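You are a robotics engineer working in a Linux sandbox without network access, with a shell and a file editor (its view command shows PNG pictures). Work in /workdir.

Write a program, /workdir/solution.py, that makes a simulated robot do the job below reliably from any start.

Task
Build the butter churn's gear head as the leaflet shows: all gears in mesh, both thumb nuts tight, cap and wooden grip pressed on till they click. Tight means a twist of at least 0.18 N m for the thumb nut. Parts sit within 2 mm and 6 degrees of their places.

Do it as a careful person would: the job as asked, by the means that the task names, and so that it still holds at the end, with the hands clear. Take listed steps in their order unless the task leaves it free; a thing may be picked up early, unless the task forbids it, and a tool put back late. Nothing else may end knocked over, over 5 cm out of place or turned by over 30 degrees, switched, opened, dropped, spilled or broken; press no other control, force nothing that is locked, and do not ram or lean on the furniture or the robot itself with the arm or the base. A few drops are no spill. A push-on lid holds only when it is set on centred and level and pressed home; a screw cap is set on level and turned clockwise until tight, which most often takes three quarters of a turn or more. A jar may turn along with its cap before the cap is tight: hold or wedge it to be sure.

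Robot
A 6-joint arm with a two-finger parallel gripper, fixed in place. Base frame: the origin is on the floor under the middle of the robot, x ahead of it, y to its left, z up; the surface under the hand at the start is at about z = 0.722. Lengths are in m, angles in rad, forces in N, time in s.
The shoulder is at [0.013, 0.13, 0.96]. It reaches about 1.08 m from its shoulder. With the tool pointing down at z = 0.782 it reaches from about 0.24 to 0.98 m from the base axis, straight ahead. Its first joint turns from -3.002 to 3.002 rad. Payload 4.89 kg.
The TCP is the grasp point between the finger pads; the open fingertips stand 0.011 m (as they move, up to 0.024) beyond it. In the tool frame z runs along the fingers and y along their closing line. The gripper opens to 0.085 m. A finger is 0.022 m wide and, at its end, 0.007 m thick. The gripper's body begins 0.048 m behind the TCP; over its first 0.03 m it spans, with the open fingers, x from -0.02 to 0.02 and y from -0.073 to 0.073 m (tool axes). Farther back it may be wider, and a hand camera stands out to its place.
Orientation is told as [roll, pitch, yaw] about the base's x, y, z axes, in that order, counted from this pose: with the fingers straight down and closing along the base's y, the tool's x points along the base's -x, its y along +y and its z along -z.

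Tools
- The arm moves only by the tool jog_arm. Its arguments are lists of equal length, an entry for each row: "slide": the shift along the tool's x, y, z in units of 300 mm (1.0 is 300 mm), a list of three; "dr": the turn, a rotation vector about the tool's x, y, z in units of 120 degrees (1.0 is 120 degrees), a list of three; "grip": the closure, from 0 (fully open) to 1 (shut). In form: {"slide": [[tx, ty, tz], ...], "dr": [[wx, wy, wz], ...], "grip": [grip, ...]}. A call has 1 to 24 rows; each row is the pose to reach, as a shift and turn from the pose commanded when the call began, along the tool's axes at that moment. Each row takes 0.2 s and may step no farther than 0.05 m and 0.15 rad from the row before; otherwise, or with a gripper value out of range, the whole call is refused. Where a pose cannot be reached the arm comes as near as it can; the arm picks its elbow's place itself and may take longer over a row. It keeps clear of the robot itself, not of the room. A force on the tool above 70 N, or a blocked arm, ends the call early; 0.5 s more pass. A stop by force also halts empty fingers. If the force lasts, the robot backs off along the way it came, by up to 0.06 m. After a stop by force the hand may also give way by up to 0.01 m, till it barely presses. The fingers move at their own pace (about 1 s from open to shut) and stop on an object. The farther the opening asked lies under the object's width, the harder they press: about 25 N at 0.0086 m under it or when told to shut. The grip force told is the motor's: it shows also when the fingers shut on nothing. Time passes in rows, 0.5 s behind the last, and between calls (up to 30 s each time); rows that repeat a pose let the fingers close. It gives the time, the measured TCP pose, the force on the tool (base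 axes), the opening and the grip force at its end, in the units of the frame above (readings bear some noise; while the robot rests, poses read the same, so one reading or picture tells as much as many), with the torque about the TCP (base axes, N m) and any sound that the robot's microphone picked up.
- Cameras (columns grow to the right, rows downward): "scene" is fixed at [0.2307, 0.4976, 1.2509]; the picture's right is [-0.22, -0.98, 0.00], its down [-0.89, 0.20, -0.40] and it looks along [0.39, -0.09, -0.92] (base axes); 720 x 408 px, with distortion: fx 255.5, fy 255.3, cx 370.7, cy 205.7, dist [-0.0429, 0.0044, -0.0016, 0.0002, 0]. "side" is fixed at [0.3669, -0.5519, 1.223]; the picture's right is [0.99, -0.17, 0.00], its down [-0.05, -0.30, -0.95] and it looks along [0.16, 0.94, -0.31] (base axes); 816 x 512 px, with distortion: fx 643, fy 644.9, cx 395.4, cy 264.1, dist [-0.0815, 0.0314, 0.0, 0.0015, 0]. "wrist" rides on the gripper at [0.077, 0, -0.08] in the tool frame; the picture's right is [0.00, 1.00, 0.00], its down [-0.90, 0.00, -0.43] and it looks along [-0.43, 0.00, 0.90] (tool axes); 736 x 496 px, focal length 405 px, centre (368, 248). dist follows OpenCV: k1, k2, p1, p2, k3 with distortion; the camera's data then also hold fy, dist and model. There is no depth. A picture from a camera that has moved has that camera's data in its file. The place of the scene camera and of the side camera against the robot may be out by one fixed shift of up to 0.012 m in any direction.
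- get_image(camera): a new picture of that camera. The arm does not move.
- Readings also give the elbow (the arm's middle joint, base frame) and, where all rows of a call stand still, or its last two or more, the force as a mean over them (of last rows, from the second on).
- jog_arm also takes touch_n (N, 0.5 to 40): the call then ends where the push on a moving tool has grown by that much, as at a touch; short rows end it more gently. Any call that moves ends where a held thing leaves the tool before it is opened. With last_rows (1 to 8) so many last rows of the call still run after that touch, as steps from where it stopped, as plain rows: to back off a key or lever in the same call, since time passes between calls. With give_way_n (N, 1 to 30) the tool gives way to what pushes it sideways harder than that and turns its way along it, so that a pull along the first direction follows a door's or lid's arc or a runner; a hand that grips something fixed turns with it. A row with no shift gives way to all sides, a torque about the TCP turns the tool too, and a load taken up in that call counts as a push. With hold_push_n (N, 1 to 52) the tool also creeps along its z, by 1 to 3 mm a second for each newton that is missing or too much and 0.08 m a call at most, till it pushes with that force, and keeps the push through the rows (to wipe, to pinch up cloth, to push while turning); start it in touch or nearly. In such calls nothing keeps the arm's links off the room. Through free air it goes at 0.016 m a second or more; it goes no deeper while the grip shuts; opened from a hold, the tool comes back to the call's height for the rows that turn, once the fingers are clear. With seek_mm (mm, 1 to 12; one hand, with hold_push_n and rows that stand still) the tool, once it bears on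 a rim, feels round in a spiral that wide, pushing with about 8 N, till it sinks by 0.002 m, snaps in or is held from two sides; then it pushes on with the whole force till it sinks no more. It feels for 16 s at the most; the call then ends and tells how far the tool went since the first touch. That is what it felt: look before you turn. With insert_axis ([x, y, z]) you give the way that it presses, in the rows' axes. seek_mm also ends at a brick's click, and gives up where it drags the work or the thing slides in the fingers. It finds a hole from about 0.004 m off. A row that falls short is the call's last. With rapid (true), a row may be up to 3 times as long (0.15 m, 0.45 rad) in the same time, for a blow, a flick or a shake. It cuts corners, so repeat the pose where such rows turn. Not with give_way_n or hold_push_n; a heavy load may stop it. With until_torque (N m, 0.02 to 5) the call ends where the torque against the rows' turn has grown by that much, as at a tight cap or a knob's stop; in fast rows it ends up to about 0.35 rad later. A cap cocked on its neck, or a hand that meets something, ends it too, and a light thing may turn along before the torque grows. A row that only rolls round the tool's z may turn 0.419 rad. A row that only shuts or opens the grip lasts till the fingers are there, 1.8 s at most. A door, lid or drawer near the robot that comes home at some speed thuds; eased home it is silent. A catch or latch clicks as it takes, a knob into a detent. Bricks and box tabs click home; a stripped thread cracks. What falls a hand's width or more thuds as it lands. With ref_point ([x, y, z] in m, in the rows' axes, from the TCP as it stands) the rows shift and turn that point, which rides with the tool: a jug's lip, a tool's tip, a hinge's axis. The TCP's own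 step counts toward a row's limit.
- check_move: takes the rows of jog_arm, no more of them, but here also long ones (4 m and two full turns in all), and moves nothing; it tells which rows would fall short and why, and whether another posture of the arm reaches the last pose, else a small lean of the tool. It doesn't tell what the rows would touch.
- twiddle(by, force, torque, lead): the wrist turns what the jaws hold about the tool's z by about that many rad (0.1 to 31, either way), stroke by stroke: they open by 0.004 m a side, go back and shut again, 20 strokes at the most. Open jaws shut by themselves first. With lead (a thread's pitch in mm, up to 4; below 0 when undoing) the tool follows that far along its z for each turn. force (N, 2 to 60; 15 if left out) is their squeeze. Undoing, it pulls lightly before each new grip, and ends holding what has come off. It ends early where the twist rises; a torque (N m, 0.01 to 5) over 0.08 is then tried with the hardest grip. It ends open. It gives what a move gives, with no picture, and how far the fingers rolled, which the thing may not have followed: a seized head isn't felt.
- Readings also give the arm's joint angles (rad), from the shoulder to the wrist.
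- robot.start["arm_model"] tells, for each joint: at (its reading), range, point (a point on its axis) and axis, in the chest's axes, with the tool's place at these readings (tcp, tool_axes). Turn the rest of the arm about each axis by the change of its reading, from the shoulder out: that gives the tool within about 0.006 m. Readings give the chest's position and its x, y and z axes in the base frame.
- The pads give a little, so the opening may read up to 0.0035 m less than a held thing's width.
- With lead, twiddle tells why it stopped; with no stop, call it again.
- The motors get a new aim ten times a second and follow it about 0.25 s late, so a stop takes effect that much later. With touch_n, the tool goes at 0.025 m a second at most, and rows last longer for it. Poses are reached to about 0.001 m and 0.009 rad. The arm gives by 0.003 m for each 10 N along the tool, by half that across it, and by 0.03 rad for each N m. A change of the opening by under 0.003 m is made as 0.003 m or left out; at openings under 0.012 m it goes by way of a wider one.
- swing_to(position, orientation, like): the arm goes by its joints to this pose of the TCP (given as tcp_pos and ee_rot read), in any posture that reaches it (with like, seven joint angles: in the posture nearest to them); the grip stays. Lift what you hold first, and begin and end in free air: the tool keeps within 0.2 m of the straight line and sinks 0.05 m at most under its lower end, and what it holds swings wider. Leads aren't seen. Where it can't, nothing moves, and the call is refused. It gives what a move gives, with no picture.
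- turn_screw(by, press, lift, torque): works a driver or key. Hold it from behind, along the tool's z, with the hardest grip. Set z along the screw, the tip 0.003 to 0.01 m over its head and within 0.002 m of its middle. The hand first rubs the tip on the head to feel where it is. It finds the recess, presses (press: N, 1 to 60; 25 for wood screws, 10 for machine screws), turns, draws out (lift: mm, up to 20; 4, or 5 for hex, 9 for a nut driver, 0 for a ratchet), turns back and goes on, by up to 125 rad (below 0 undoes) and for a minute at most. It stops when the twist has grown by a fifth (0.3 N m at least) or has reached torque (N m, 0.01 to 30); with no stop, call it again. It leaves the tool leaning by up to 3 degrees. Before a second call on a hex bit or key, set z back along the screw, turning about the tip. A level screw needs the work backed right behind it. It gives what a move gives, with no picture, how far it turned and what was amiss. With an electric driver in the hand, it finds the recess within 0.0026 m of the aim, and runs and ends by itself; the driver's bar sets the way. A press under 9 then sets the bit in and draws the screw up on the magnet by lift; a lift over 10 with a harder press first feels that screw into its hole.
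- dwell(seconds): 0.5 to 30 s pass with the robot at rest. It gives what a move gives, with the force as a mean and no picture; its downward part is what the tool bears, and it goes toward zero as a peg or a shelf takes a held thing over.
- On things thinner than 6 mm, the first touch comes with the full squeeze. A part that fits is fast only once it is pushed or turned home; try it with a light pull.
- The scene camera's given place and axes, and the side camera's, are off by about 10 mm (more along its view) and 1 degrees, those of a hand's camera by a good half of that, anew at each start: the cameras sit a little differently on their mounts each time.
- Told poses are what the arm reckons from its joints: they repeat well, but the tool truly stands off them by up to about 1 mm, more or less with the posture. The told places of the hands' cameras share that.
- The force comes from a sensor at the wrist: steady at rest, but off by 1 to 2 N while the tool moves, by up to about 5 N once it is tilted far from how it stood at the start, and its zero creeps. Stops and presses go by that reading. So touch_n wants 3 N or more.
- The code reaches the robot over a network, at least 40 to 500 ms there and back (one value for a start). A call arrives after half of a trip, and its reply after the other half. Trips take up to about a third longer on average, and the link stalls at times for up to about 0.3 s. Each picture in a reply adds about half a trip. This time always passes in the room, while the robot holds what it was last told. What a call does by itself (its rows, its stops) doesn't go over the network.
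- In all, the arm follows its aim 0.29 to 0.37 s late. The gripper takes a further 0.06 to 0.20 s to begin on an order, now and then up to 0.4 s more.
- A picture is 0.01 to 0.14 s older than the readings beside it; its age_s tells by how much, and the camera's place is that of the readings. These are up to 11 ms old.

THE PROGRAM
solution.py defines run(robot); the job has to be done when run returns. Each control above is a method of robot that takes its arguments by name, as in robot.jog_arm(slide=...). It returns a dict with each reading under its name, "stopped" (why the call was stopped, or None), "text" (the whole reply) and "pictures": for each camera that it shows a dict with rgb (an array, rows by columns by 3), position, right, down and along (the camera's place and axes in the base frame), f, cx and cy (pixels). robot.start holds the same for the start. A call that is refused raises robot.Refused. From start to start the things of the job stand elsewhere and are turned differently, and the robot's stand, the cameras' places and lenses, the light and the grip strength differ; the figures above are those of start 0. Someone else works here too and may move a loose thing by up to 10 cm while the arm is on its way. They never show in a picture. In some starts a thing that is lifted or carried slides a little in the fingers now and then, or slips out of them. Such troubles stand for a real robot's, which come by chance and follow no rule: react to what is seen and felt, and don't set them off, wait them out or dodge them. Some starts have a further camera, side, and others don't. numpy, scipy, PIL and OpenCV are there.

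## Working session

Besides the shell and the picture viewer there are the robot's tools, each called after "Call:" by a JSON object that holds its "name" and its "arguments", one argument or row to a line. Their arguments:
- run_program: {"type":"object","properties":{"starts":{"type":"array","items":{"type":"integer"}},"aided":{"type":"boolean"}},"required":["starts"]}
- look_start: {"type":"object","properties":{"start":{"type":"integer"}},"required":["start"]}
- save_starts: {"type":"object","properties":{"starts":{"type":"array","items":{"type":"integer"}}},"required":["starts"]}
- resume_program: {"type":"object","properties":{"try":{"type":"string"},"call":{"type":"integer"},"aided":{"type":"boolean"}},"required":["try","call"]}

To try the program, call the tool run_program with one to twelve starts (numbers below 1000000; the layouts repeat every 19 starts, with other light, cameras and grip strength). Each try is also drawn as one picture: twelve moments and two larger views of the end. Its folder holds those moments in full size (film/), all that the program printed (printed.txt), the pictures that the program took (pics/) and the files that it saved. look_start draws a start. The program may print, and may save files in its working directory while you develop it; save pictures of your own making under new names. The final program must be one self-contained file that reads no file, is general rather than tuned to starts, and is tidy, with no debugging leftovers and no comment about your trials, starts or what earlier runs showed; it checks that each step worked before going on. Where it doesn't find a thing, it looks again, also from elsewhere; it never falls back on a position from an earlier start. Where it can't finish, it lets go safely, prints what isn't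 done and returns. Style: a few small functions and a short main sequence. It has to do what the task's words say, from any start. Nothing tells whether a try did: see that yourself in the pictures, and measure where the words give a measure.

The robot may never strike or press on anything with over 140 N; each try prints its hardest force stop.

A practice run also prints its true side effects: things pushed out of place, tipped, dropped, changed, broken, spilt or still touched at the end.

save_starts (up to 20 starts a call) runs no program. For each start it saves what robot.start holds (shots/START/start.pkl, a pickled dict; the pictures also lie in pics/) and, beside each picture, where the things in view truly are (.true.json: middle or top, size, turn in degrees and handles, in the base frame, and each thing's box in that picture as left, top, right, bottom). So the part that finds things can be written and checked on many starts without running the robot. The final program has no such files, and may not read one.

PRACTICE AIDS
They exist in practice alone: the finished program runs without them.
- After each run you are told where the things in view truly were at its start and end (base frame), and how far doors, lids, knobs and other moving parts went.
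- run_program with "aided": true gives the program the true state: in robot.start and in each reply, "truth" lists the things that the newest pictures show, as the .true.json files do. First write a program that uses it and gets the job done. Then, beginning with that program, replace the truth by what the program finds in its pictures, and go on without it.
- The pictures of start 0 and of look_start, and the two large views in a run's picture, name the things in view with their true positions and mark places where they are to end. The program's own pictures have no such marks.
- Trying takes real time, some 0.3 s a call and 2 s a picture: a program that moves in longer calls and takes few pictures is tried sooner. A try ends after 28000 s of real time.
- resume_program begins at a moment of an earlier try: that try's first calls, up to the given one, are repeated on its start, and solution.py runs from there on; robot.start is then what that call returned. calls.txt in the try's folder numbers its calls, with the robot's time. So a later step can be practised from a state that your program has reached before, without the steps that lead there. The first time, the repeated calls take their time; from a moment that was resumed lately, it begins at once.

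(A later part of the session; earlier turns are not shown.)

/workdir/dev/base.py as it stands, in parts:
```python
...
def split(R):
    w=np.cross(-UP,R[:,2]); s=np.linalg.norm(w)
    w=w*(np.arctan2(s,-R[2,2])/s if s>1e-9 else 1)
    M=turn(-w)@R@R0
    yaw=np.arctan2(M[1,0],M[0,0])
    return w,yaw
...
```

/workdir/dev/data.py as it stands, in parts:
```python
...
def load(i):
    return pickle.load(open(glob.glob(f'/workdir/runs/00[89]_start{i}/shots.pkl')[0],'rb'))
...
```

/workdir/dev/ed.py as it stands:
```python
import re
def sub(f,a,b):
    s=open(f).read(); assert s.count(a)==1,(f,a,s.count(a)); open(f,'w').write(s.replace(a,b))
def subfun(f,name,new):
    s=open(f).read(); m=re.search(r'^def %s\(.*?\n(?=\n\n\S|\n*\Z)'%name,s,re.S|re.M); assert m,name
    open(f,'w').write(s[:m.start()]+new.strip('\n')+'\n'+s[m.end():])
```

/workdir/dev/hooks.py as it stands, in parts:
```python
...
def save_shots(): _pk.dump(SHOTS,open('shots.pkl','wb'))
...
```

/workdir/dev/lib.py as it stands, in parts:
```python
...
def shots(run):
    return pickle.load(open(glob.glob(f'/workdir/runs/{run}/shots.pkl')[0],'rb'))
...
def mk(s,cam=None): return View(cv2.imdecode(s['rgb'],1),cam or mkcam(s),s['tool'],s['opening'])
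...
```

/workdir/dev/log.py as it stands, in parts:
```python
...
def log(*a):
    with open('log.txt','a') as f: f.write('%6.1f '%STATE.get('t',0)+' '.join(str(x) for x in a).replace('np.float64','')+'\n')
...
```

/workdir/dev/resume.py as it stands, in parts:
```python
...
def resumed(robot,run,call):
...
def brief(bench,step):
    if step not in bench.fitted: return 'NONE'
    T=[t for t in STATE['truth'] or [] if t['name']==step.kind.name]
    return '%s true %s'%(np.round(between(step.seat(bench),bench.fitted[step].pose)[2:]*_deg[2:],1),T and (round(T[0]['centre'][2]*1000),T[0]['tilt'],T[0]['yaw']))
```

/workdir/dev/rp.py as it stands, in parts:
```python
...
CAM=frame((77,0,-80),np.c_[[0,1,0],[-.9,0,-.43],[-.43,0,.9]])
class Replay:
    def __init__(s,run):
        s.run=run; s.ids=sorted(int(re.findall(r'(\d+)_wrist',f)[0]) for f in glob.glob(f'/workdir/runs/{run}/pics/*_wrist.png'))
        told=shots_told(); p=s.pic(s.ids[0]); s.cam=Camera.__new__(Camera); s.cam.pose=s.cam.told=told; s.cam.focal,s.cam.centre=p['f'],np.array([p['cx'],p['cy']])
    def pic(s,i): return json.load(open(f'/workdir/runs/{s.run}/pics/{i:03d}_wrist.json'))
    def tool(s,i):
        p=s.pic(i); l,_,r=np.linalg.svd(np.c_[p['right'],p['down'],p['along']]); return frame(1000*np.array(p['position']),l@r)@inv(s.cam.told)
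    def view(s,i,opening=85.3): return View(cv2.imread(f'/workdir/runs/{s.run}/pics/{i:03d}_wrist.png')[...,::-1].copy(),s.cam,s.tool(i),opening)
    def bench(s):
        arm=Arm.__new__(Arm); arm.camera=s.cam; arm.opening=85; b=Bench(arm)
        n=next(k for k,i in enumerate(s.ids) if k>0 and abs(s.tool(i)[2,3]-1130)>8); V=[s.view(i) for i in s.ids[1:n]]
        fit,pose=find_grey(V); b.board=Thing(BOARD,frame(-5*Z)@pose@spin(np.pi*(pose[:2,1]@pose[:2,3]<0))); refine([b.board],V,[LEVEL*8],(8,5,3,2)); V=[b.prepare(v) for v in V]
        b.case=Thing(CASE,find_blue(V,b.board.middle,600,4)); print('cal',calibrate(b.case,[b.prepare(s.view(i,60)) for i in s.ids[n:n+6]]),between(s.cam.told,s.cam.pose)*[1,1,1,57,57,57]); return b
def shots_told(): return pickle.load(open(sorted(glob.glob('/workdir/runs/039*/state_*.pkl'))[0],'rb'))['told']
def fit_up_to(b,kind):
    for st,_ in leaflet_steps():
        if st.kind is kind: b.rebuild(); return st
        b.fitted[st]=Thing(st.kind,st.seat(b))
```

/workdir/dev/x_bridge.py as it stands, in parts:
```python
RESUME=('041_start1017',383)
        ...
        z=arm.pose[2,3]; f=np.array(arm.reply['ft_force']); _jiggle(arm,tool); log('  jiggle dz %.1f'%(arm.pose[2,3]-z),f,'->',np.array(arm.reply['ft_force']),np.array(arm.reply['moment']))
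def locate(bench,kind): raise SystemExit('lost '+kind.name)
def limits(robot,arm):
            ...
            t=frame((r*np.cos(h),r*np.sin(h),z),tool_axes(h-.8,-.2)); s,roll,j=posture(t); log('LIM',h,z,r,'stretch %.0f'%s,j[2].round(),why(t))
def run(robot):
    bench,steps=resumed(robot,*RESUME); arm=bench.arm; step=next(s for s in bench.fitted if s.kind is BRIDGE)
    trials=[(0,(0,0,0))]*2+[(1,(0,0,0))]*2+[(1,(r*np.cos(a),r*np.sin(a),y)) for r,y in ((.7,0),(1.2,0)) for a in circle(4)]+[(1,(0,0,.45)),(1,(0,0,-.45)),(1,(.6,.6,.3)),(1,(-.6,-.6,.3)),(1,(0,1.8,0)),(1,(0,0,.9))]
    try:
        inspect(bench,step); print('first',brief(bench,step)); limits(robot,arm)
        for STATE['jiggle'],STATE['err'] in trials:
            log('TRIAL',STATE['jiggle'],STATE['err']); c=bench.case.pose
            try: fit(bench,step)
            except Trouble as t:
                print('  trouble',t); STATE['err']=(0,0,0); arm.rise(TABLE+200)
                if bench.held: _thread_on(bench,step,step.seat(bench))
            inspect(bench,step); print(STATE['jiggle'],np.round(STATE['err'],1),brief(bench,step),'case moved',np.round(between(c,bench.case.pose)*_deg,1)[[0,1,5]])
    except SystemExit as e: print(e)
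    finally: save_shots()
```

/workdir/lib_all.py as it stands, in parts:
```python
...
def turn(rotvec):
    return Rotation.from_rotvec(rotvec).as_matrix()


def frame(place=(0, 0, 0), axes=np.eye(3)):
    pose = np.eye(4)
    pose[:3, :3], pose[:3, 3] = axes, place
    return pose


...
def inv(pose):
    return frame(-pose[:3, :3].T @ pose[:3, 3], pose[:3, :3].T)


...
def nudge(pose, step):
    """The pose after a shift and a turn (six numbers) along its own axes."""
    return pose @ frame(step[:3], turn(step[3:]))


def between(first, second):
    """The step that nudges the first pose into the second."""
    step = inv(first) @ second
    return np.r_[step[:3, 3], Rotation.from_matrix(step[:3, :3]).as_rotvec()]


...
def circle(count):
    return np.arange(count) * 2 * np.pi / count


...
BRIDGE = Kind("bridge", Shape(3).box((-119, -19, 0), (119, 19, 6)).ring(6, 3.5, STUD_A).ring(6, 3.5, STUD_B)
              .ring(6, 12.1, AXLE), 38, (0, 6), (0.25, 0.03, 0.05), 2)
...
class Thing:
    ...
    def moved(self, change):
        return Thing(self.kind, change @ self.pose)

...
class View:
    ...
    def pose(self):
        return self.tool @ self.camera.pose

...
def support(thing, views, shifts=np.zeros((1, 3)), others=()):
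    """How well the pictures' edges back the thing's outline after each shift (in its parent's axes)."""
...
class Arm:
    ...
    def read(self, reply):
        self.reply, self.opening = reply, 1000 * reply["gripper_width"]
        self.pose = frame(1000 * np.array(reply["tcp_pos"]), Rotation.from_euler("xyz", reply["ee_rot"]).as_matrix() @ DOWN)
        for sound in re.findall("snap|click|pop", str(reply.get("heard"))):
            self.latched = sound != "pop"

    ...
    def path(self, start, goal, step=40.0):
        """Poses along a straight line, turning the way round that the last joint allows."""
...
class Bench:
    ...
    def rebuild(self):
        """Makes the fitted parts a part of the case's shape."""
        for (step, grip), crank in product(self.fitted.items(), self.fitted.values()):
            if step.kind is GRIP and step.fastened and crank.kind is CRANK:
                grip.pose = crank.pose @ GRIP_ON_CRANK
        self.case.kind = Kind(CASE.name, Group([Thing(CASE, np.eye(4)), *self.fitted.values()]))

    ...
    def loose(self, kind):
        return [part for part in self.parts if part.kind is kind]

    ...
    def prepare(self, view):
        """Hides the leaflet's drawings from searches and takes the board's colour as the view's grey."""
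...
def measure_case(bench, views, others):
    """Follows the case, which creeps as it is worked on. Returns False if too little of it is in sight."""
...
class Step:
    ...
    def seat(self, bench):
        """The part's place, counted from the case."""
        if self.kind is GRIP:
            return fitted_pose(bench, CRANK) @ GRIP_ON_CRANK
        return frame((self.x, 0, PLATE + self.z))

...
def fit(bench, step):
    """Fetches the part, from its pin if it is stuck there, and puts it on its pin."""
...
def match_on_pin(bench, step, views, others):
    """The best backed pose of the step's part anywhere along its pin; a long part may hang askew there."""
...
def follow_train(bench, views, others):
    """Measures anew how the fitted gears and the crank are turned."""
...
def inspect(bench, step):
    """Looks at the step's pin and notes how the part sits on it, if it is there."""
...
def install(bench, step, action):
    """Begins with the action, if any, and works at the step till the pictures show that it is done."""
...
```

View /workdir/pics/t.png

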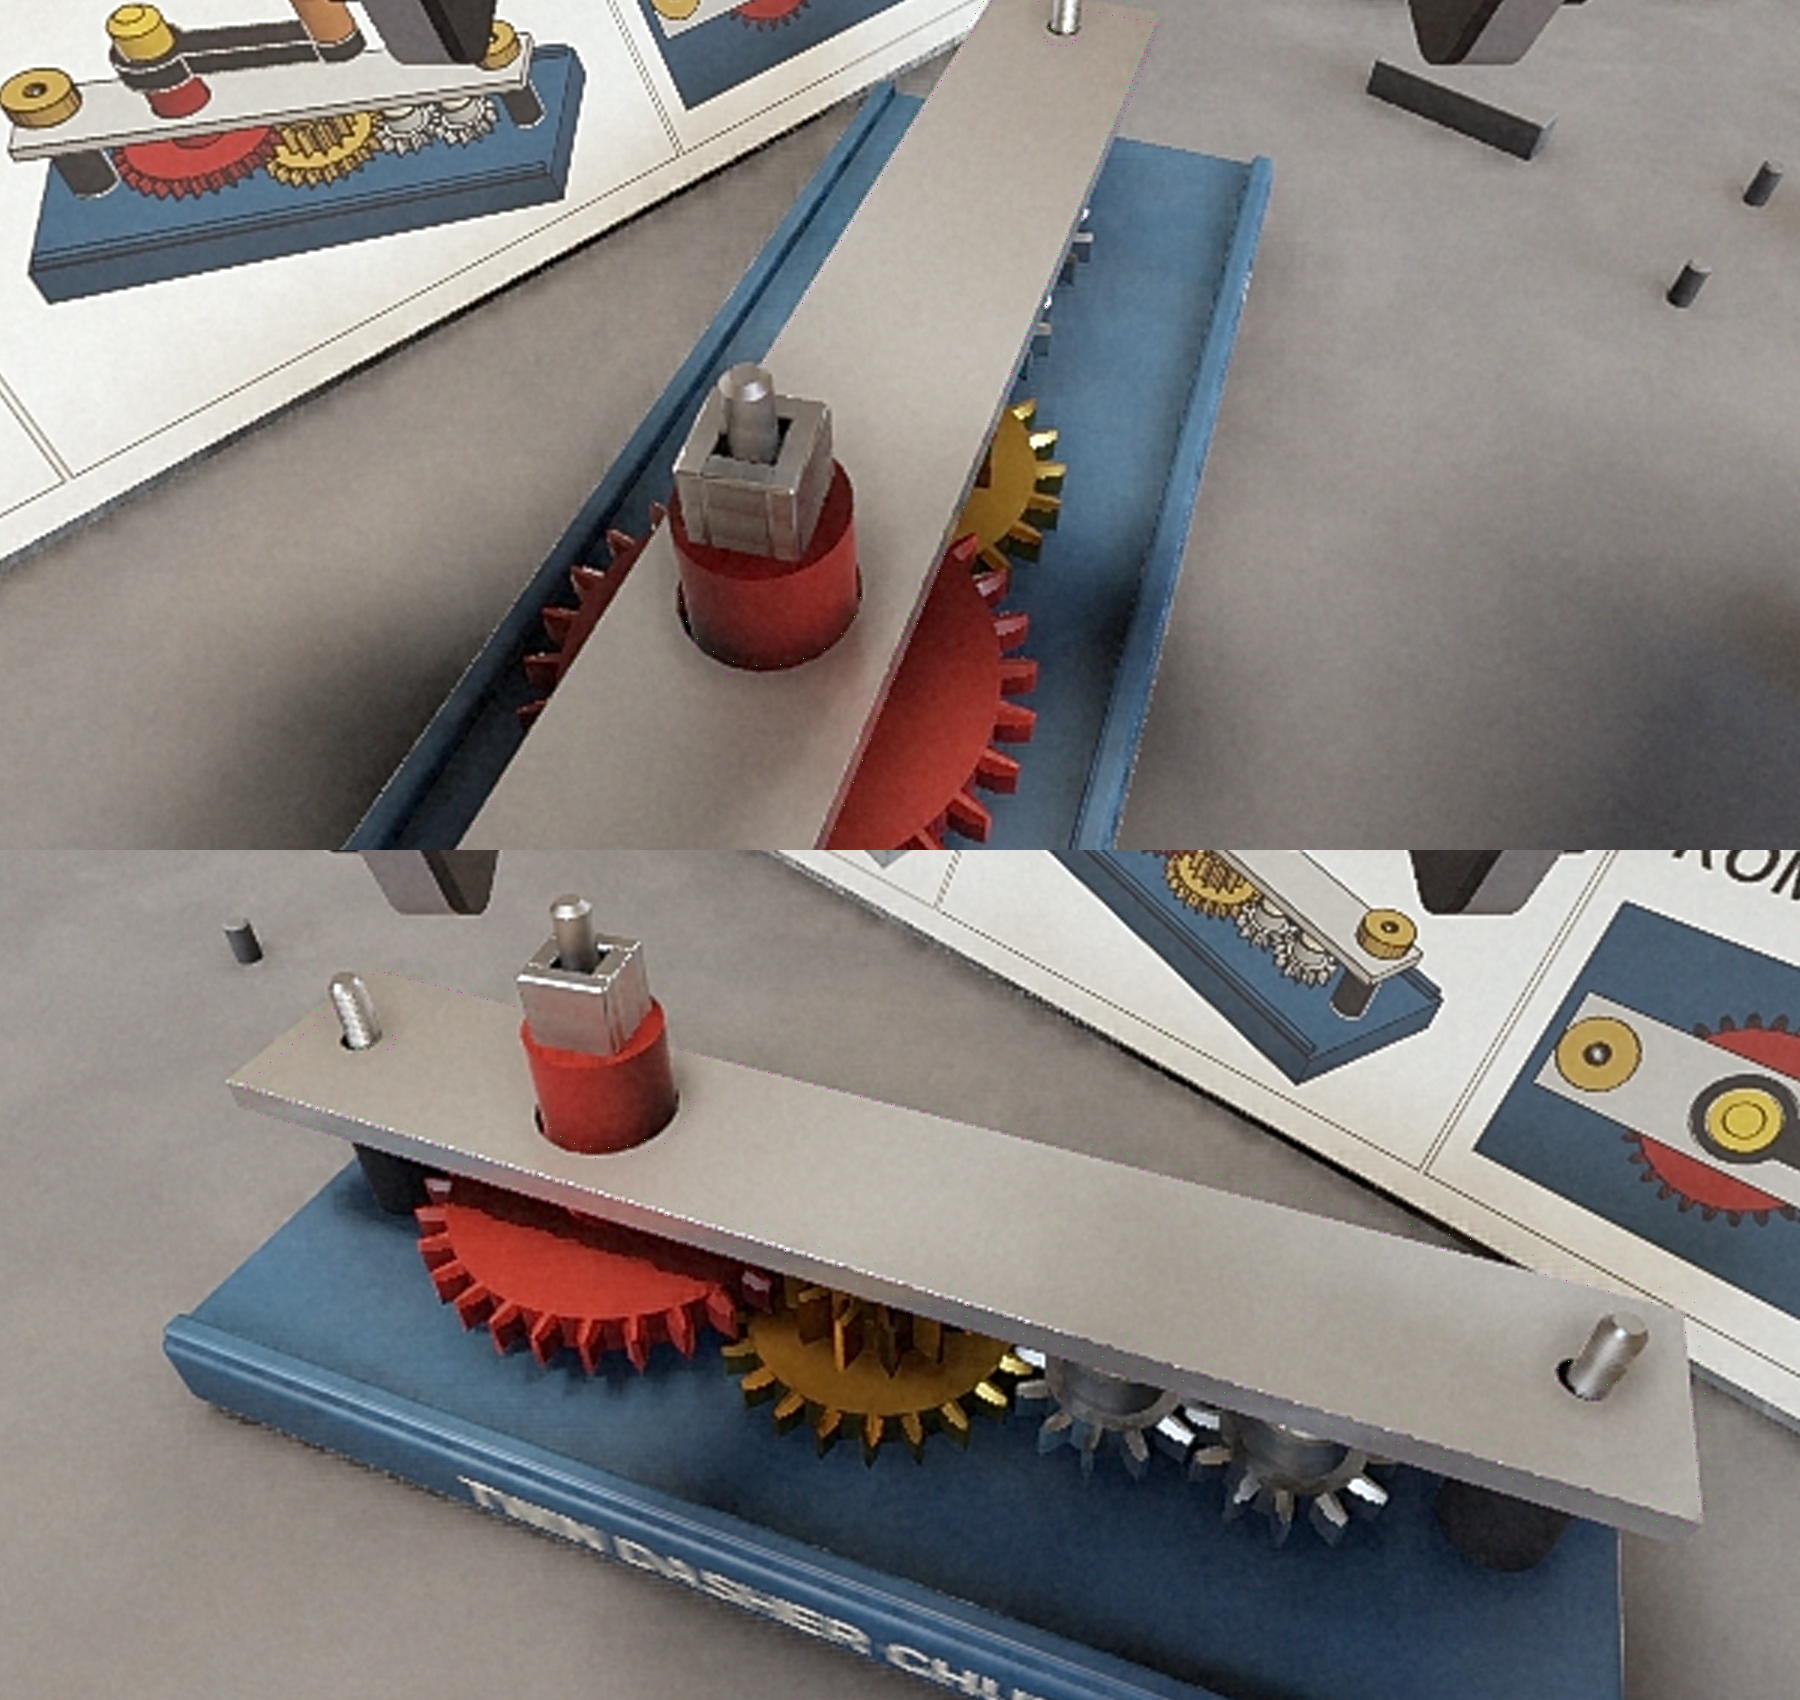

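```bash
cd /workdir && cat > dev/n8.py <<'E'
from rp import *
S=shots('043_start1017'); R=Replay('043_start1017'); D=np.array([1,1,1,57.3,57.3,57.3])
print(R.ids[:5],len(R.ids),len(S))
for s,i in list(zip(S[::-1],R.ids[::-1]))[:4]: print(between(s['tool'],R.tool(i))*D)
for f in sorted(glob.glob('/workdir/runs/03[5-9]*')):
    g=sorted(glob.glob(f+'/state_*.pkl'))
    if g: print(f[-12:],between(shots_told(),pickle.load(open(g[0],'rb'))['told'])*D)
E
./py dev/n8.py
```

```text
[428, 431, 433, 472, 479] 44 43
[-0.36 -3.11 -0.25  0.02 -0.18 -0.27]
[-0.27 -2.85  0.01  0.05 -0.15 -0.21]
[-0.73 -2.76 -0.28  0.01 -0.06 -0.3 ]
[-0.86 -2.74 -0.1   0.01 -0.08 -0.29]
035_start120 [-0.35 -0.31  0.18 -0.22  0.04 -0.2 ]
035_start126 [-2.46 -0.98 -0.02 -0.17  0.14 -0.06]
035_start127 [-1.67  0.91  0.43 -0.06 -0.02 -0.19]
035_start129 [-3.17 -0.96  6.35 -0.14 -0.01 -0.11]
035_start131 [-2.85 -0.3   0.41 -0.13  0.11 -0.18]
035_start174 [-0.15 -0.45  0.01 -0.15  0.04 -0.1 ]
036_start133 [-1.86 -1.89 -0.45 -0.15  0.04 -0.15]
036_start134 [-2.65  0.62  0.76 -0.21  0.   -0.12]
036_start135 [-2.3   0.91  0.65 -0.2  -0.02 -0.07]
036_start138 [-2.45 -0.04  0.09 -0.12  0.05 -0.06]
036_start140 [-1.26 -2.31 -1.05 -0.11  0.08 -0.06]
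036_start141 [-0.66 -0.9  -0.21 -0.09  0.1  -0.06]
037_start193 [-2.56 -1.45 -0.3  -0.02  0.09 -0.21]
037_start194 [-0.2   1.01  0.53 -0.16 -0.02 -0.09]
037_start199 [-2.65  0.39  5.72 -0.14  0.05 -0.09]
037_start201 [-0.76 -1.09 -0.51 -0.1  -0.02 -0.12]
037_start204 [-1.15  1.17  0.56 -0.05  0.09 -0.15]
037_start206 [-2.7  -0.92  0.03 -0.25  0.02 -0.01]
038_start215 [0. 0. 0. 0. 0. 0.]
038_start216 [-0.82 -1.39 -0.49 -0.2   0.13 -0.07]
038_start217 [-1.56 -1.71 -0.59 -0.01  0.07 -0.07]
038_start221 [-0.06 -1.03 -0.16 -0.11  0.17 -0.09]
039_start215 [0. 0. 0. 0. 0. 0.]
039_start216 [-0.82 -1.39 -0.49 -0.2   0.13 -0.07]
039_start217 [-1.56 -1.71 -0.59 -0.01  0.07 -0.07]
```

```bash
cd /workdir
python - <<'E'
import sys; sys.path.insert(0,'dev')
from ed import *
sub('dev/rp.py',"def __init__(s,run):","def __init__(s,run,told=None):")
sub('dev/rp.py',"told=shots_told();","told=shots_told() if told is None else told;")
E
cat > dev/n9.py <<'E'
from rp import *
D=np.array([1,1,1,57.3,57.3,57.3])
S=shots('043_start1017'); R=Replay('043_start1017')
tolds=[inv(s['tool'])@R.tool(i)@R.cam.told for s,i in zip(S[::-1],R.ids[::-1])]
d=np.array([between(tolds[0],t) for t in tolds]); print((d*D).std(0),np.median(d,0)*D); told=nudge(tolds[0],np.median(d,0))
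R=Replay('041_start1017',told); b=R.bench(); st=fit_up_to(b,BRIDGE)
V=[b.prepare(R.view(i)) for i in (396,398)]
for k in range(4): follow_train(b,V,[]); c0=b.case.pose; measure_case(b,V,[]); print(between(c0,b.case.pose)*D,support(b.case,V))
V=[b.prepare(R.view(i)) for i in (426,428)]; others=[Thing(BRIDGE,b.case.pose@st.seat(b))]
for k in range(2): follow_train(b,V,others); c0=b.case.pose; measure_case(b,V,others); print(between(c0,b.case.pose)*D,support(b.case,V,others=others))
p=match_on_pin(b,st,V,[b.case]); print(between(b.case.pose@st.seat(b),p.pose)*D,support(p,V,others=[b.case]))
b.fitted[st]=p.moved(inv(b.case.pose))
pickle.dump(dict(board=b.board.pose,case=b.case.pose,cam=R.cam.pose,told=R.cam.told,parts=[],fitted=[(p.kind.name,p.pose) for p in b.fitted.values()],xs=[s.x for s in b.fitted],closure=0.,grey=b.grey),open(f'runs/041_start1017/state_383.pkl','wb'))
del b.fitted[st]; b.rebuild()
for ids in ((19,20),(26,27),(33,34)):
    V=[b.prepare(mk(S[i-1],R.cam)) for i in ids]; c0=b.case.pose
    measure_case(b,V,others); follow_train(b,V,others); print('case',between(c0,b.case.pose)*D,support(b.case,V,others=others))
    p=match_on_pin(b,st,V,[b.case]); print(between(b.case.pose@st.seat(b),p.pose)*D,support(p,V,others=[b.case]))
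E
./py dev/n9.py
```

```text
[0.44 0.66 0.51 0.04 0.04 0.03] [ 0.38  0.33  0.32  0.06 -0.01  0.  ]
cal 0.5958223134286762 [ 5.91 -3.05  1.75 -0.17 -0.34  0.11]
[-0.11  0.26 -0.26  0.1   0.13  0.24] [0.53]
[-0.03  0.11 -0.05  0.09  0.04  0.02] [0.53]
[-0.01  0.06 -0.01  0.08  0.03  0.  ] [0.54]
[-0.01  0.03  0.    0.06  0.03  0.  ] [0.54]
[-0.12 -0.18 -0.24  0.05 -0.08 -0.19] [0.47]
[ 0.07  0.04 -0.06  0.02 -0.14 -0.16] [0.48]
[ 0.97  1.46  2.22 -0.61 -1.63  0.09] [0.55]
case [-0.02  2.39  0.26  0.37  0.2   0.85] [0.36]
[-1.03 -0.98  2.3  -1.3   0.56 -0.05] [0.56]
case [ 0.14 -0.19 -0.06 -0.03 -0.04 -0.22] [0.36]
[-1.1  -0.68  1.72 -1.09  0.38  0.1 ] [0.61]
case [-0.24  0.02  0.13 -0.08  0.05  0.08] [0.35]
[-1.6  -0.72  5.2  -2.01 -1.58 -0.37] [0.55]
```

```bash
cd /workdir && cat runs/043_start1017/pics/472_wrist.json; echo; cat > dev/n10.py <<'E'
from rp import *
import sys
D=np.array([1,1,1,57.3,57.3,57.3])
run=sys.argv[1]; S=shots(run); R=Replay(run); print(len(S),len(R.ids))
pairs=list(zip(S[::-1],R.ids[::-1]))[::-1]
tolds=[inv(s['tool'])@R.tool(i)@R.cam.told for s,i in pairs]
d=np.array([between(tolds[0],t) for t in tolds]); told=nudge(tolds[0],np.median(d,0)); R=Replay(run,told); last=None
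for s,i in pairs[:int(sys.argv[2])]:
    t=R.tool(i); print(i,'pic-reply',(t-s['tool'])[:3,3],between(s['tool'],t)[3:]*57.3,'last move',None if last is None else (s['tool']-last)[:3,3].round()); last=s['tool']
E
./py dev/n10.py 043_start1017 30
```

```text
{"position": [0.4927, 0.5853, 0.9421], "right": [0.3632, 0.9316, -0.0149], "down": [0.8352, -0.3186, 0.4482], "along": [0.4128, -0.1753, -0.8938], "f": 404.6, "cx": 368.0, "cy": 248.0, "age_s": 0.042}
43 44
431 pic-reply [-0.4  -0.32 -0.44] [-0.05  0.05  0.05] last move None
433 pic-reply [-1.04 -2.23 -0.37] [-0.06  0.02 -0.02] last move [ 49. -38.  -0.]
472 pic-reply [ 0.25 -0.17  0.28] [ 0.01 -0.08  0.04] last move [ -8.  47. -18.]
479 pic-reply [0.08 0.28 0.18] [-0.    0.02  0.01] last move [ 1. -2. 29.]
482 pic-reply [ 0.02 -0.14  0.04] [-0.   -0.01  0.02] last move [30. 73. -0.]
484 pic-reply [ 0.49 -0.01  0.02] [0.01 0.06 0.01] last move [-31. -74. -36.]
489 pic-reply [ 0.03 -0.22 -0.18] [-0.01 -0.01 -0.05] last move [ -0.   0. -52.]
494 pic-reply [-0.17  0.13 -0.57] [-0.05  0.01 -0.02] last move [-41.  -4.  78.]
496 pic-reply [-1.43 -2.33 -0.59] [-0.02  0.03  0.06] last move [ 49. -39.  -0.]
499 pic-reply [-0.04 -0.02  0.11] [ 0.05 -0.07 -0.01] last move [ -9.  43. -20.]
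507 pic-reply [-0.06 -0.1  -0.13] [ 0.05 -0.05  0.02] last move [ 3. -0. 31.]
509 pic-reply [ 0.06 -0.17  0.27] [-0.01 -0.05  0.04] last move [29. 73. -1.]
511 pic-reply [ 0.13  0.18 -0.57] [-0.02  0.02 -0.04] last move [-30. -74. -35.]
516 pic-reply [ 0.02  0.09 -0.04] [-0.02 -0.05 -0.01] last move [ -0.   0. -50.]
519 pic-reply [ 0.11  0.2  -0.15] [ 0.09 -0.04 -0.  ] last move [-0.  0. 86.]
521 pic-reply [ 0.29 -0.08 -0.08] [-0.03 -0.02 -0.01] last move [30. 74.  0.]
523 pic-reply [ 0.12 -0.05 -0.12] [-0.02 -0.07 -0.06] last move [-30. -74. -37.]
528 pic-reply [-0.   -0.36 -0.01] [-0.03  0.03 -0.03] last move [  1.   0. -53.]
534 pic-reply [-0.24 -0.11 -0.13] [-0.   -0.02 -0.01] last move [-43.  -4.  78.]
536 pic-reply [-1.21 -2.47 -0.26] [-0.06  0.06  0.07] last move [ 49. -38.  -0.]
539 pic-reply [ 0.25 -0.01  0.05] [ 0.08 -0.   -0.01] last move [ -6.  41. -22.]
547 pic-reply [ 0.26  0.01 -0.05] [ 0.06  0.   -0.01] last move [ 0.  0. 33.]
549 pic-reply [0.07 0.04 0.05] [0.03 0.01 0.04] last move [29. 74. -0.]
551 pic-reply [-0.08  0.18  0.07] [ 0.    0.05 -0.07] last move [-26. -75. -37.]
561 pic-reply [-0.06  0.04  0.08] [ 0.02 -0.04 -0.03] last move [ -0.   0. -54.]
566 pic-reply [-0.39 -0.35 -0.33] [0.05 0.04 0.05] last move [-46.  -2.  80.]
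568 pic-reply [-1.12 -2.57 -0.36] [-0.07  0.   -0.03] last move [ 49. -38.  -0.]
571 pic-reply [ 0.17 -0.4  -0.12] [-0.04 -0.07 -0.02] last move [ -6.  42. -23.]
579 pic-reply [ 0.07  0.06 -0.06] [0.   0.03 0.03] last move [-0.  1. 35.]
581 pic-reply [ 0.17 -0.12  0.04] [-0.06 -0.08  0.  ] last move [28. 74. -0.]
```

```bash
cd /workdir && cat > dev/n11.py <<'E'
from rp import *
import sys
D=np.array([1,1,1,57.3,57.3,57.3])
def mount(run):
    S=shots(run); R=Replay(run); pairs=list(zip(S[::-1],R.ids[::-1]))[::-1]
    T=[s['tool'] for s,i in pairs]; P=[R.tool(i)@R.cam.told for s,i in pairs]; t0=inv(T[0])@P[0]
    def res(x,full=1):
        m=nudge(t0,x[:6]); out=[]
        for t,p in zip(T,P):
            q=t@m; q=frame(q[:3,3]+full*x[6:9],turn(full*x[9:])@q[:3,:3]); out.append(between(q,p)*D*[1,1,1,4,4,4])
        return np.ravel(out)
    for full in (0,1):
        r=least_squares(res,np.zeros(12),args=(full,),loss='soft_l1'); e=r.fun.reshape(-1,6)/[1,1,1,4,4,4]; print(run,len(S),len(R.ids),'full',full,'rms',e.std(0),'max',abs(e).max(0),'base',r.x[6:]*D)
    return nudge(t0,r.x[:6]),r.x[6:]
if __name__=='__main__':
    for run in sys.argv[1:]: m,e=mount(run); print(between(CAM,m)*D)
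E
./py dev/n11.py 043_start1017 039_start215 039_start216 039_start217
```

```text
043_start1017 43 44 full 0 rms [0.44 0.66 0.51 0.04 0.04 0.03] max [1.42 1.92 1.54 0.08 0.08 0.09] base [0. 0. 0. 0. 0. 0.]
043_start1017 43 44 full 1 rms [0.19 0.18 0.15 0.04 0.04 0.03] max [0.42 0.48 0.47 0.07 0.09 0.07] base [ 0.35 -1.76  0.51 -0.03  0.    0.09]
[ 0.01 -0.03  0.39  0.07  0.   -0.05]Traceback (most recent call last):
  File "/workdir/dev/n11.py", line 16, in <module>
    for run in sys.argv[1:]: m,e=mount(run); print(between(CAM,m)*D)
                                 ~~~~~^^^^^
  File "/workdir/dev/n11.py", line 5, in mount
    S=shots(run); R=Replay(run); pairs=list(zip(S[::-1],R.ids[::-1]))[::-1]
  File "/workdir/dev/lib.py", line 14, in shots
    return pickle.load(open(glob.glob(f'/workdir/runs/{run}/shots.pkl')[0],'rb'))
                            ~~~~~~~~~~~~~~~~~~~~~~~~~~~~~~~~~~~~~~~~~~~^^^
IndexError: list index out of range
```

```bash
cd /workdir
python - <<'E'
import sys; sys.path.insert(0,'dev')
from ed import *
sub('dev/rp.py',"def __init__(s,run,told=None):","def __init__(s,run,told=None,e=np.zeros(6)):\n        s.e=e")
sub('dev/rp.py',"return frame(1000*np.array(p['position']),l@r)@inv(s.cam.told)","return frame(1000*np.array(p['position'])-s.e[:3],turn(-s.e[3:])@l@r)@inv(s.cam.told)")
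s=open('dev/n9.py').read().split('\n')
s=s[:3]+["from n11 import mount","told,e=mount('043_start1017')"]+s[5:]
open('dev/n9.py','w').write('\n'.join(s).replace("Replay('041_start1017',told)","Replay('041_start1017',told,e)"))
E
./py dev/n9.py
```

```text
043_start1017 43 44 full 0 rms [0.44 0.66 0.51 0.04 0.04 0.03] max [1.42 1.92 1.54 0.08 0.08 0.09] base [0. 0. 0. 0. 0. 0.]
043_start1017 43 44 full 1 rms [0.19 0.18 0.15 0.04 0.04 0.03] max [0.42 0.48 0.47 0.07 0.09 0.07] base [ 0.35 -1.76  0.51 -0.03  0.    0.09]
cal 0.5999714172229433 [ 5.18 -2.41  1.64 -0.04 -0.16  0.09]
[0.06 0.1  0.02 0.08 0.21 0.15] [0.57]
[-0.01  0.06  0.02  0.08  0.05  0.01] [0.58]
[ 0.01  0.06 -0.    0.06  0.02  0.  ] [0.59]
[ 0.01  0.03 -0.    0.04  0.01 -0.01] [0.59]
[-0.03 -0.09 -0.46 -0.08 -0.06 -0.17] [0.53]
[ 0.05 -0.09 -0.05 -0.09 -0.02 -0.06] [0.53]
[ 0.33  1.03  2.66 -0.53 -1.73  0.15] [0.64]
case [-0.18 -0.1   0.32 -0.01 -0.12  0.14] [0.52]
[-0.37  0.96 -0.64  0.22 -0.18 -0.12] [0.69]
case [-0.09  0.33 -0.28 -0.01  0.04 -0.07] [0.51]
[-0.52  0.39 -0.57  0.48 -0.04  0.24] [0.72]
case [-0.11 -0.11  0.12 -0.05  0.   -0.  ] [0.51]
[-0.73  1.04  2.58 -0.25 -1.8   0.01] [0.68]
```

```bash
cd /workdir && python - <<'E'
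import sys,re; sys.path.insert(0,'dev')
from ed import *
f='dev/x_bridge.py'
s=open(f).read()
s=s[:s.index('def locate')]+'''
def run(robot):
    bench,steps=resumed(robot,*RESUME); arm=bench.arm; step=next(s for s in bench.fitted if s.kind is BRIDGE)
    bench.missing=lambda:[] if step in bench.fitted or bench.loose(BRIDGE) else [BRIDGE]
    trials=[(0,(0,0,0))]*2+[(1,(0,0,0))]*3+[(1,(r*np.cos(a),r*np.sin(a),y)) for r,y in ((.7,0),(1.2,0)) for a in circle(4)]+[(1,(0,0,.45)),(1,(0,0,-.45)),(1,(.6,.6,.3)),(1,(-.6,-.6,.3))]
    try:
        inspect(bench,step); print('first',brief(bench,step))
        for STATE['jiggle'],err in trials:
            STATE['err']=err; log('TRIAL',STATE['jiggle'],err); c=bench.case.pose
            try: fit(bench,step); inspect(bench,step)
            except Trouble as t:
                print('  trouble',t); STATE['err']=(0,0,0); STATE['jiggle']=1; install(bench,step,recover)
            print(STATE['jiggle'],np.round(err,1),brief(bench,step),'case moved',np.round(between(c,bench.case.pose)*_deg,1)[[0,1,5]])
    except Trouble as e: print(e)
    finally: save_shots()
'''
open(f,'w').write(s)
E
./build dev/hooks.py dev/log.py dev/resume.py dev/x_bridge.py; python -c "import solution"
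```

```text
(no output)
```

Call:
{"name": "resume_program", "arguments": {
  "try": "041_start1017",
  "call": 383,
  "aided": true
}}

```text
start 1017: the program ran to its end; ended at 2034 s after 561 calls; force stops 0; side effects: none; picture: runs/044_start1017/film.png
truly, at the start (base frame, m): gear case middle [0.566, 0.556, 0.781], turned -21.0 degrees; wide bush middle [0.169, 0.695, 0.737], turned 3.0 degrees; pinion middle [0.777, 0.252, 0.739], turned 37.0 degrees; collar middle [0.595, 0.27, 0.738], turned 163.0 degrees; pinion middle [0.481, 0.334, 0.737], turned 86.0 degrees; collar middle [0.576, 0.312, 0.738], turned -114.0 degrees; double gear middle [0.405, 0.753, 0.746], turned -101.0 degrees; drive gear middle [0.405, 0.482, 0.76], turned 123.0 degrees; pillar middle [0.822, 0.158, 0.747], turned -116.0 degrees; pillar middle [0.54, 0.243, 0.731], turned -46.0 degrees; bridge middle [0.759, 0.349, 0.746], turned -45.0 degrees; crank middle [0.105, 0.735, 0.749], turned 46.0 degrees; thumb nut middle [0.797, 0.394, 0.738], turned -99.0 degrees; thumb nut middle [0.645, 0.298, 0.738], turned -153.0 degrees; axle cap middle [0.525, 0.372, 0.739], turned 3.0 degrees; wooden grip middle [0.319, 0.838, 0.744], turned 129.0 degrees
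truly, at the end (base frame, m): gear case middle [0.566, 0.556, 0.781], turned -21.0 degrees; pinion middle [0.632, 0.531, 0.76], turned -15.0 degrees; collar middle [0.632, 0.531, 0.776], turned 127.0 degrees; pinion middle [0.604, 0.542, 0.76], turned 41.0 degrees; collar middle [0.603, 0.542, 0.776], turned -150.0 degrees; double gear middle [0.564, 0.557, 0.767], turned -159.0 degrees; drive gear middle [0.516, 0.575, 0.792], turned 79.0 degrees; pillar middle [0.663, 0.519, 0.768], turned -133.0 degrees; pillar middle [0.468, 0.594, 0.768], turned 177.0 degrees; bridge middle [0.565, 0.556, 0.787], turned -21.0 degrees; crank middle [0.105, 0.735, 0.749], turned 46.0 degrees; thumb nut middle [0.797, 0.394, 0.738], turned -99.0 degrees; thumb nut middle [0.645, 0.299, 0.738], turned -153.0 degrees; axle cap middle [0.525, 0.372, 0.739], turned 3.0 degrees; wooden grip middle [0.314, 0.834, 0.744], turned -152.0 degrees; grey work board middle [0.597, 0.597, 0.732], turned -45.0 degrees
first [ 2.4 -0.3 -1.8  0.1] true (790, 2, -21.0)
0 [0 0 0] [-0.3  0.3 -0.1 -0.2] true (787, 0, -21.0) case moved [-0.2 -0.1  0.2]
0 [0 0 0] [-0.4  0.4 -0.3  0.1] true (787, 0, -21.0) case moved [ 0.1 -0.   0.1]
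1 [0 0 0] [-0.4  0.2 -0.2 -0. ] true (787, 0, -21.0) case moved [-0.2 -0.2  0. ]
1 [0 0 0] [-0.4  0.5 -0.1 -0.1] true (787, 0, -21.0) case moved [-0.3  0.1  0. ]
1 [0 0 0] [-0.9  0.7 -0.1 -0.1] true (787, 0, -21.0) case moved [-0.1  0.1 -0.1]
1 [0.7 0.  0. ] [-0.2  0.4 -0.1 -0.1] true (787, 0, -21.0) case moved [0.4 0.3 0. ]
1 [0.  0.7 0. ] [ 2.7 -0.   1.3 -0.1] true (790, 2, -21.0) case moved [-0.  -0.1 -0.1]
1 [-0.7  0.   0. ] [-0.4  0.4 -0.3 -0.2] true (787, 0, -21.0) case moved [-0.1 -0.   0.1]
1 [-0.  -0.7  0. ] [-0.5  0.5  0.   0. ] true (787, 0, -21.0) case moved [-0.2  0.1 -0.1]
1 [1.2 0.  0. ] [-0.1  0.2 -0.2 -0. ] true (787, 0, -21.0) case moved [ 0.3  0.1 -0.1]
  trouble the bridge does not find its pin
1 [0.  1.2 0. ] [ 0.  0.  0. -0.] true (787, 0, -21.0) case moved [ 0.1  0.1 -0.1]
1 [-1.2  0.   0. ] [-0.6  0.5 -0.2  0. ] true (787, 0, -21.0) case moved [-0.2 -0.   0.1]
1 [-0.  -1.2  0. ] [-0.  -0.2  0.1 -0.1] true (787, 0, -21.0) case moved [ 0. -0. -0.]
1 [0.  0.  0.4] [ 0.4 -0.1  0.2  0.2] true (787, 0, -21.0) case moved [-0.1  0.3  0.1]
1 [ 0.   0.  -0.4] [ 2.9 -0.3  1.7 -0.2] true (790, 2, -21.0) case moved [ 0.3  0.1 -0.2]
1 [0.6 0.6 0.3] [-0.5  0.4  0.1  0.3] true (787, 0, -21.0) case moved [ 0.  -0.1  0. ]
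1 [-0.6 -0.6  0.3] [-0.1  0.   0.1 -0. ] true (787, 0, -21.0) case moved [-0.1 -0.1  0.2]
```

```bash
cd /workdir; grep -E "TRIAL|STOP|jiggle|let go|inspect|TROUBLE|SLID" runs/044_start1017/log.txt | sed 's/the force on the tool changed by as much as was asked; the commanded pose now lies\?//' | cut -c1-170
```

```text
 815.5 inspect [ 0.33  1.25  2.38 -0.26 -1.8   0.1 ] bridge [567.6 555.9 788.9] tilt 1.8 yaw -21 ERR [ 1.6 -0.1 -1.1] truetilt 2 yaw -21 s 0.69 shot 2
 815.5 TRIAL 0 (0, 0, 0)
 854.2 let go F [ 0.2  0.1 -1. ] p [565.9 555.6 800.6]
 866.6 inspect [-0.64  0.64 -0.35  0.26 -0.13 -0.16] bridge [566.3 555.7 786.3] tilt 0.2 yaw -21 ERR [ 1.3 -0.3 -0.7] truetilt 0 yaw -21 s 0.71 shot 9
 866.6 TRIAL 0 (0, 0, 0)
 904.9 let go F [-0.2 -0.3 -0.9] p [566.4 555.3 801.1]
 917.2 inspect [-0.76  0.33 -0.42  0.36 -0.25  0.07] bridge [566.2 555.4 786.3] tilt 0.2 yaw -21 ERR [ 1.2 -0.6 -0.7] truetilt 0 yaw -21 s 0.70 shot 16
 917.2 TRIAL 1 (0, 0, 0)
 957.5   jiggle dz 0.3 [-0.3 -0.3 -0.9] -> [ 0.2 -0.4 -1.5] [0.06 0.04 0.02]
 968.7   jiggle dz -0.3 [ 0.  -0.5 -1. ] -> [ 0.1  0.3 -0.9] [ 0.01 -0.11 -0.02]
 969.8 let go F [-0.2  0.3 -0.8] p [565.6 555.2 801.1]
 982.2 inspect [-0.9  -0.1  -0.35  0.24 -0.2  -0.02] bridge [565.8 555.  786.5] tilt 0.1 yaw -21 ERR [ 0.8 -1.  -0.5] truetilt 0 yaw -21 s 0.69 shot 23
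 982.2 TRIAL 1 (0, 0, 0)
1023.0   jiggle dz -0.2 [-0.2 -0.4 -1.1] -> [-0.4 -0.4 -1.2] [ 0.03 -0.05  0.  ]
1034.2   jiggle dz 0.0 [-0.1 -0.5 -0.6] -> [ 0.2 -0.4 -1.2] [ 0.03 -0.11 -0.01]
1035.3 let go F [ 0.1  0.  -1. ] p [564.9 555.1 800.5]
1047.9 inspect [-0.52 -0.28 -0.45  0.55 -0.14 -0.12] bridge [565.9 554.9 786.2] tilt 0.3 yaw -21 ERR [ 0.9 -1.1 -0.8] truetilt 0 yaw -21 s 0.73 shot 30
1047.9 TRIAL 1 (0, 0, 0)
1090.0   jiggle dz -1.6 [-0.7 -0.5 -0.2] -> [-0.4 -0.9 -1.7] [ 0.11 -0.05  0.03]
1101.2   jiggle dz -0.3 [-0.2 -0.1 -1. ] -> [-0.6 -0.5 -1.4] [ 0.05 -0.07  0.03]
1102.3 let go F [-0.7 -0.4 -1.6] p [565.8 556.1 801.4]
1116.0 inspect [-0.2   1.08 -0.88  0.67 -0.13 -0.11] bridge [566.6 556.1 786. ] tilt 0.4 yaw -21 ERR [ 0.6 -0.9 -1. ] truetilt 0 yaw -21 s 0.68 shot 37
1116.0 TRIAL 1 ((0.7), (0.0), 0)
1157.8   jiggle dz -0.6 [-0.3 -0.1  0. ] -> [-0.3 -0.3 -1.5] [ 0.03 -0.03  0.01]
1169.0   jiggle dz -0.1 [-0.3 -0.4 -0.7] -> [-0.5  0.2 -1.8] [-0.03 -0.07  0.01]
1170.1 let go F [-0.6  0.2 -1.8] p [567.3 554.3 801.6]
1182.7 inspect [ 0.66 -0.34 -0.2   0.37 -0.11 -0.14] bridge [567.3 554.6 786.4] tilt 0.2 yaw -21 ERR [ 1.3 -0.4 -0.6] truetilt 0 yaw -21 s 0.73 shot 44
1182.7 TRIAL 1 ((4.286263797015736e-17), (0.7), 0)
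1223.9   jiggle dz -1.1 [-0.3 -1.   1.8] -> [-0.6 -0.7 -1.6] [ 0.08 -0.07  0.02]
1235.3   jiggle dz -0.1 [ 0.  -0.8  4.6] -> [-2.1 -4.4  7.1] [-0.03  0.05  0.07]
1236.4 let go F [-3.  -5.4 11.1] p [566.  556.3 804.2]
1249.7 inspect [-0.76  0.83  2.72 -0.05  1.34 -0.14] bridge [566.4 556.2 789.3] tilt 1.5 yaw -21 ERR [ 1.4 -0.8 -0.7] truetilt 2 yaw -21 s 0.69 shot 51
1249.7 TRIAL 1 ((-0.7), (8.572527594031472e-17), 0)
1290.7   jiggle dz 0.2 [-0.5 -0.7 -1.1] -> [ 0.1 -0.7 -1.2] [ 0.07 -0.08  0.03]
1294.3    STOP call 612 stopped in row 15:   p [566.  555.7 806.4] F [-0.5 -0.3  0.5] w 38.0
1301.8   jiggle dz -0.9 [-0.5 -0.3  0.5] -> [ 2.9 -1.  -0.4] [ 0.03 -0.05  0.03]
1303.3 let go F [ 2.4 -1.3 -0.1] p [566.5 555.8 801.4]
1315.7 inspect [-0.77  0.39 -0.44  0.43 -0.27 -0.2 ] bridge [566.  555.8 786. ] tilt 0.2 yaw -21 ERR [ 1.  -0.2 -1. ] truetilt 0 yaw -21 s 0.71 shot 58
1315.7 TRIAL 1 ((-1.2858791391047207e-16), (-0.7), 0)
1356.6   jiggle dz 0.3 [-0.3 -0.1 -1.2] -> [-0.5  0.  -1.6] [ 0.   -0.07  0.03]
1367.8   jiggle dz 0.3 [-0.8 -0.6 -1.3] -> [-0.4 -0.6 -1.5] [ 0.06 -0.14  0.02]
1368.9 let go F [-0.5 -0.5 -1.7] p [565.6 555.3 801.2]
1382.5 inspect [-0.54 -0.27 -0.54  0.47  0.04  0.03] bridge [565.8 555.3 786.2] tilt 0.2 yaw -21 ERR [ 0.8 -0.7 -0.8] truetilt 0 yaw -21 s 0.73 shot 65
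1382.5 TRIAL 1 ((1.2), (0.0), 0)
1424.7   jiggle dz -0.7 [-0.7 -0.6  1.8] -> [-0.6 -0.5 -1.4] [ 0.04 -0.09  0.01]
1436.0   jiggle dz -1.2 [-2.1 -0.6  4.5] -> [-1.2 -2.9 -2.3] [-0.02 -0.1  -0.02]
1437.1 let go F [-2.  -3.6 -0.4] p [568.2 555.6 802.6]
1449.5 inspect [ 0.94 -0.01 -0.09  0.19 -0.21 -0.04] bridge [567.6 554.9 786.5] tilt 0.2 yaw -21 ERR [ 1.6 -1.1 -0.5] truetilt 0 yaw -21 s 0.65 shot 72
1449.5 TRIAL 1 ((7.347880794884119e-17), (1.2), 0)
1490.7   jiggle dz -0.9 [-0.3 -0.6  1.1] -> [-2.  -3.5 -2.5] [ 0.01 -0.04  0.18]
1492.6    STOP call 704 stopped in row 6:   p [567.  556.9 819.9] F [-1.1 -1.5 -0.3] w 38.0
1500.1   jiggle dz -1.1 [-1.1 -1.5 -0.3] -> [-4.7 -9.1 -0.4] [-0.13 -0.01  0.06]
1501.9    STOP call 707 stopped in row 6:   p [567.6 556.3 813.9] F [-1.5 -6.1 -0.8] w 38.0
1501.9 TROUBLE in thread_on the bridge does not find its pin call 708 shot 77
1536.3 let go F [-0.3 -0.5 -1. ] p [762.7 345.4 761.5]
1551.1 inspect NONE s 0.30 shot 81
1603.5   jiggle dz 0.6 [-0.6  0.1 -0.9] -> [-0.5 -0.2 -1.7] [ 0.02 -0.06  0.02]
1614.7   jiggle dz 0.1 [-0.2 -0.5 -0.9] -> [ 0.  -0.4 -1.5] [ 0.03 -0.05  0.03]
1615.8 let go F [-0.5  0.  -1.3] p [566.5 555.5 801.4]
1629.2 inspect [-0.27  0.09 -0.52  0.34 -0.26 -0.02] bridge [566.6 555.4 786.4] tilt 0.2 yaw -21 ERR [ 0.6 -0.6 -0.6] truetilt 0 yaw -21 s 0.69 shot 90
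1629.2 TRIAL 1 ((-1.2), (1.4695761589768238e-16), 0)
1670.4   jiggle dz -2.2 [-0.6 -0.2  0.5] -> [ 0.2 -0.7 -0.9] [ 0.01 -0.03  0.01]
1681.3   jiggle dz -0.3 [-0.3  0.  -1.2] -> [ 0.6 -2.2 -2. ] [-0.05 -0.07  0.11]
1682.5 let go F [ 0.4 -2.6 -2.3] p [565.9 556.4 802.6]
1695.8 inspect [-1.14  0.69 -0.62  0.51 -0.17  0.02] bridge [565.8 556.3 786.3] tilt 0.3 yaw -21 ERR [ 0.8 -0.7 -0.7] truetilt 0 yaw -21 s 0.70 shot 97
1695.8 TRIAL 1 ((-2.2043642384652356e-16), (-1.2), 0)
1737.3   jiggle dz 0.0 [-0.2  0.  -1.1] -> [-0.6 -0.4 -1.4] [ 0.04 -0.08  0.02]
1748.5   jiggle dz -0.2 [-0.3 -0.1 -1.4] -> [-0.3  0.1 -1.4] [-0.03 -0.03  0.02]
1749.6 let go F [-0.3  0.1 -1.2] p [567.2 555.  802.5]
1762.7 inspect [-0.09 -0.79 -0.04 -0.22  0.07 -0.07] bridge [566.3 554.6 786.9] tilt 0.5 yaw -21 ERR [ 0.3 -1.4 -0.1] truetilt 0 yaw -21 s 0.68 shot 104
1762.7 TRIAL 1 (0, 0, 0.45)
1804.4   jiggle dz -0.2 [-0.4 -0.3 -0.9] -> [-0.1 -0.1 -1.5] [-0.01 -0.03  0.01]
1815.7   jiggle dz -1.6 [-1.6 -0.6  4.5] -> [ 0.3 -0.7 -1.2] [ 0.01 -0.01 -0.03]
1816.9 let go F [-0.1 -0.4 -1.2] p [566.3 556.3 801.6]
1831.1 inspect [-0.92 -0.14  0.36 -0.11  0.23  0.2 ] bridge [565.7 555.7 787.1] tilt 0.4 yaw -21 ERR [ 0.7 -1.3  0.1] truetilt 0 yaw -21 s 0.67 shot 111
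1831.1 TRIAL 1 (0, 0, -0.45)
1872.0   jiggle dz 0.0 [ 0.1  0.2 -0.9] -> [-0.3 -0.3 -1.5] [ 0.01 -0.01  0.02]
1875.8    STOP call 872 stopped in row 16:   p [566.3 555.6 807.5] F [-0.4 -0.2  0.4] w 38.0
1883.2   jiggle dz -1.2 [-0.4 -0.2  0.4] -> [ 0.1 -0.1 -0.8] [-0.05  0.08  0.06]
1884.8 let go F [-0.3 -0.4  3.6] p [566.8 555.7 804.4]
1898.5 inspect [ 0.11  0.04  2.93 -0.33  1.7  -0.21] bridge [567.  555.5 789.8] tilt 1.8 yaw -22 ERR [ 1.  -0.5 -0.2] truetilt 2 yaw -21 s 0.72 shot 118
1898.5 TRIAL 1 (0.6, 0.6, 0.3)
1941.2   jiggle dz -0.8 [-0.5  0.  -1.1] -> [-0.3 -0.1 -1.3] [-0.02 -0.03  0.02]
1943.0    STOP call 903 stopped in row 6:   p [568.  556.8 819.7] F [-0.9 -0.1  0.2] w 38.0
1950.3   jiggle dz -1.3 [-0.9 -0.1  0.2] -> [-0.9  0.3 -1.4] [-0.04 -0.13  0.01]
1953.6 let go F [-0.3 -0.1 -1. ] p [566.6 556.2 800.8]
1966.8 inspect [ 0.1   0.59 -0.49  0.37  0.05  0.28] bridge [567.1 555.9 786.2] tilt 0.2 yaw -21 ERR [ 1.1 -1.1 -0.8] truetilt 0 yaw -21 s 0.73 shot 125
1966.8 TRIAL 1 (-0.6, -0.6, 0.3)
2008.0   jiggle dz -1.3 [-0.5 -0.4  3.4] -> [-0.3 -0.1 -1.4] [ 0.01 -0.03  0.01]
2019.2   jiggle dz 0.3 [-0.4 -0.3 -0.7] -> [-0.1  0.3 -1.3] [-0.03 -0.08 -0.02]
2020.3 let go F [-0.5  0.3 -1.1] p [565.9 555.1 801.5]
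2033.7 inspect [-0.88 -0.76 -0.14  0.02  0.14 -0.02] bridge [565.6 554.9 786.6] tilt 0.2 yaw -21 ERR [ 0.6 -1.1 -0.4] truetilt 0 yaw -21 s 0.73 shot 132
```

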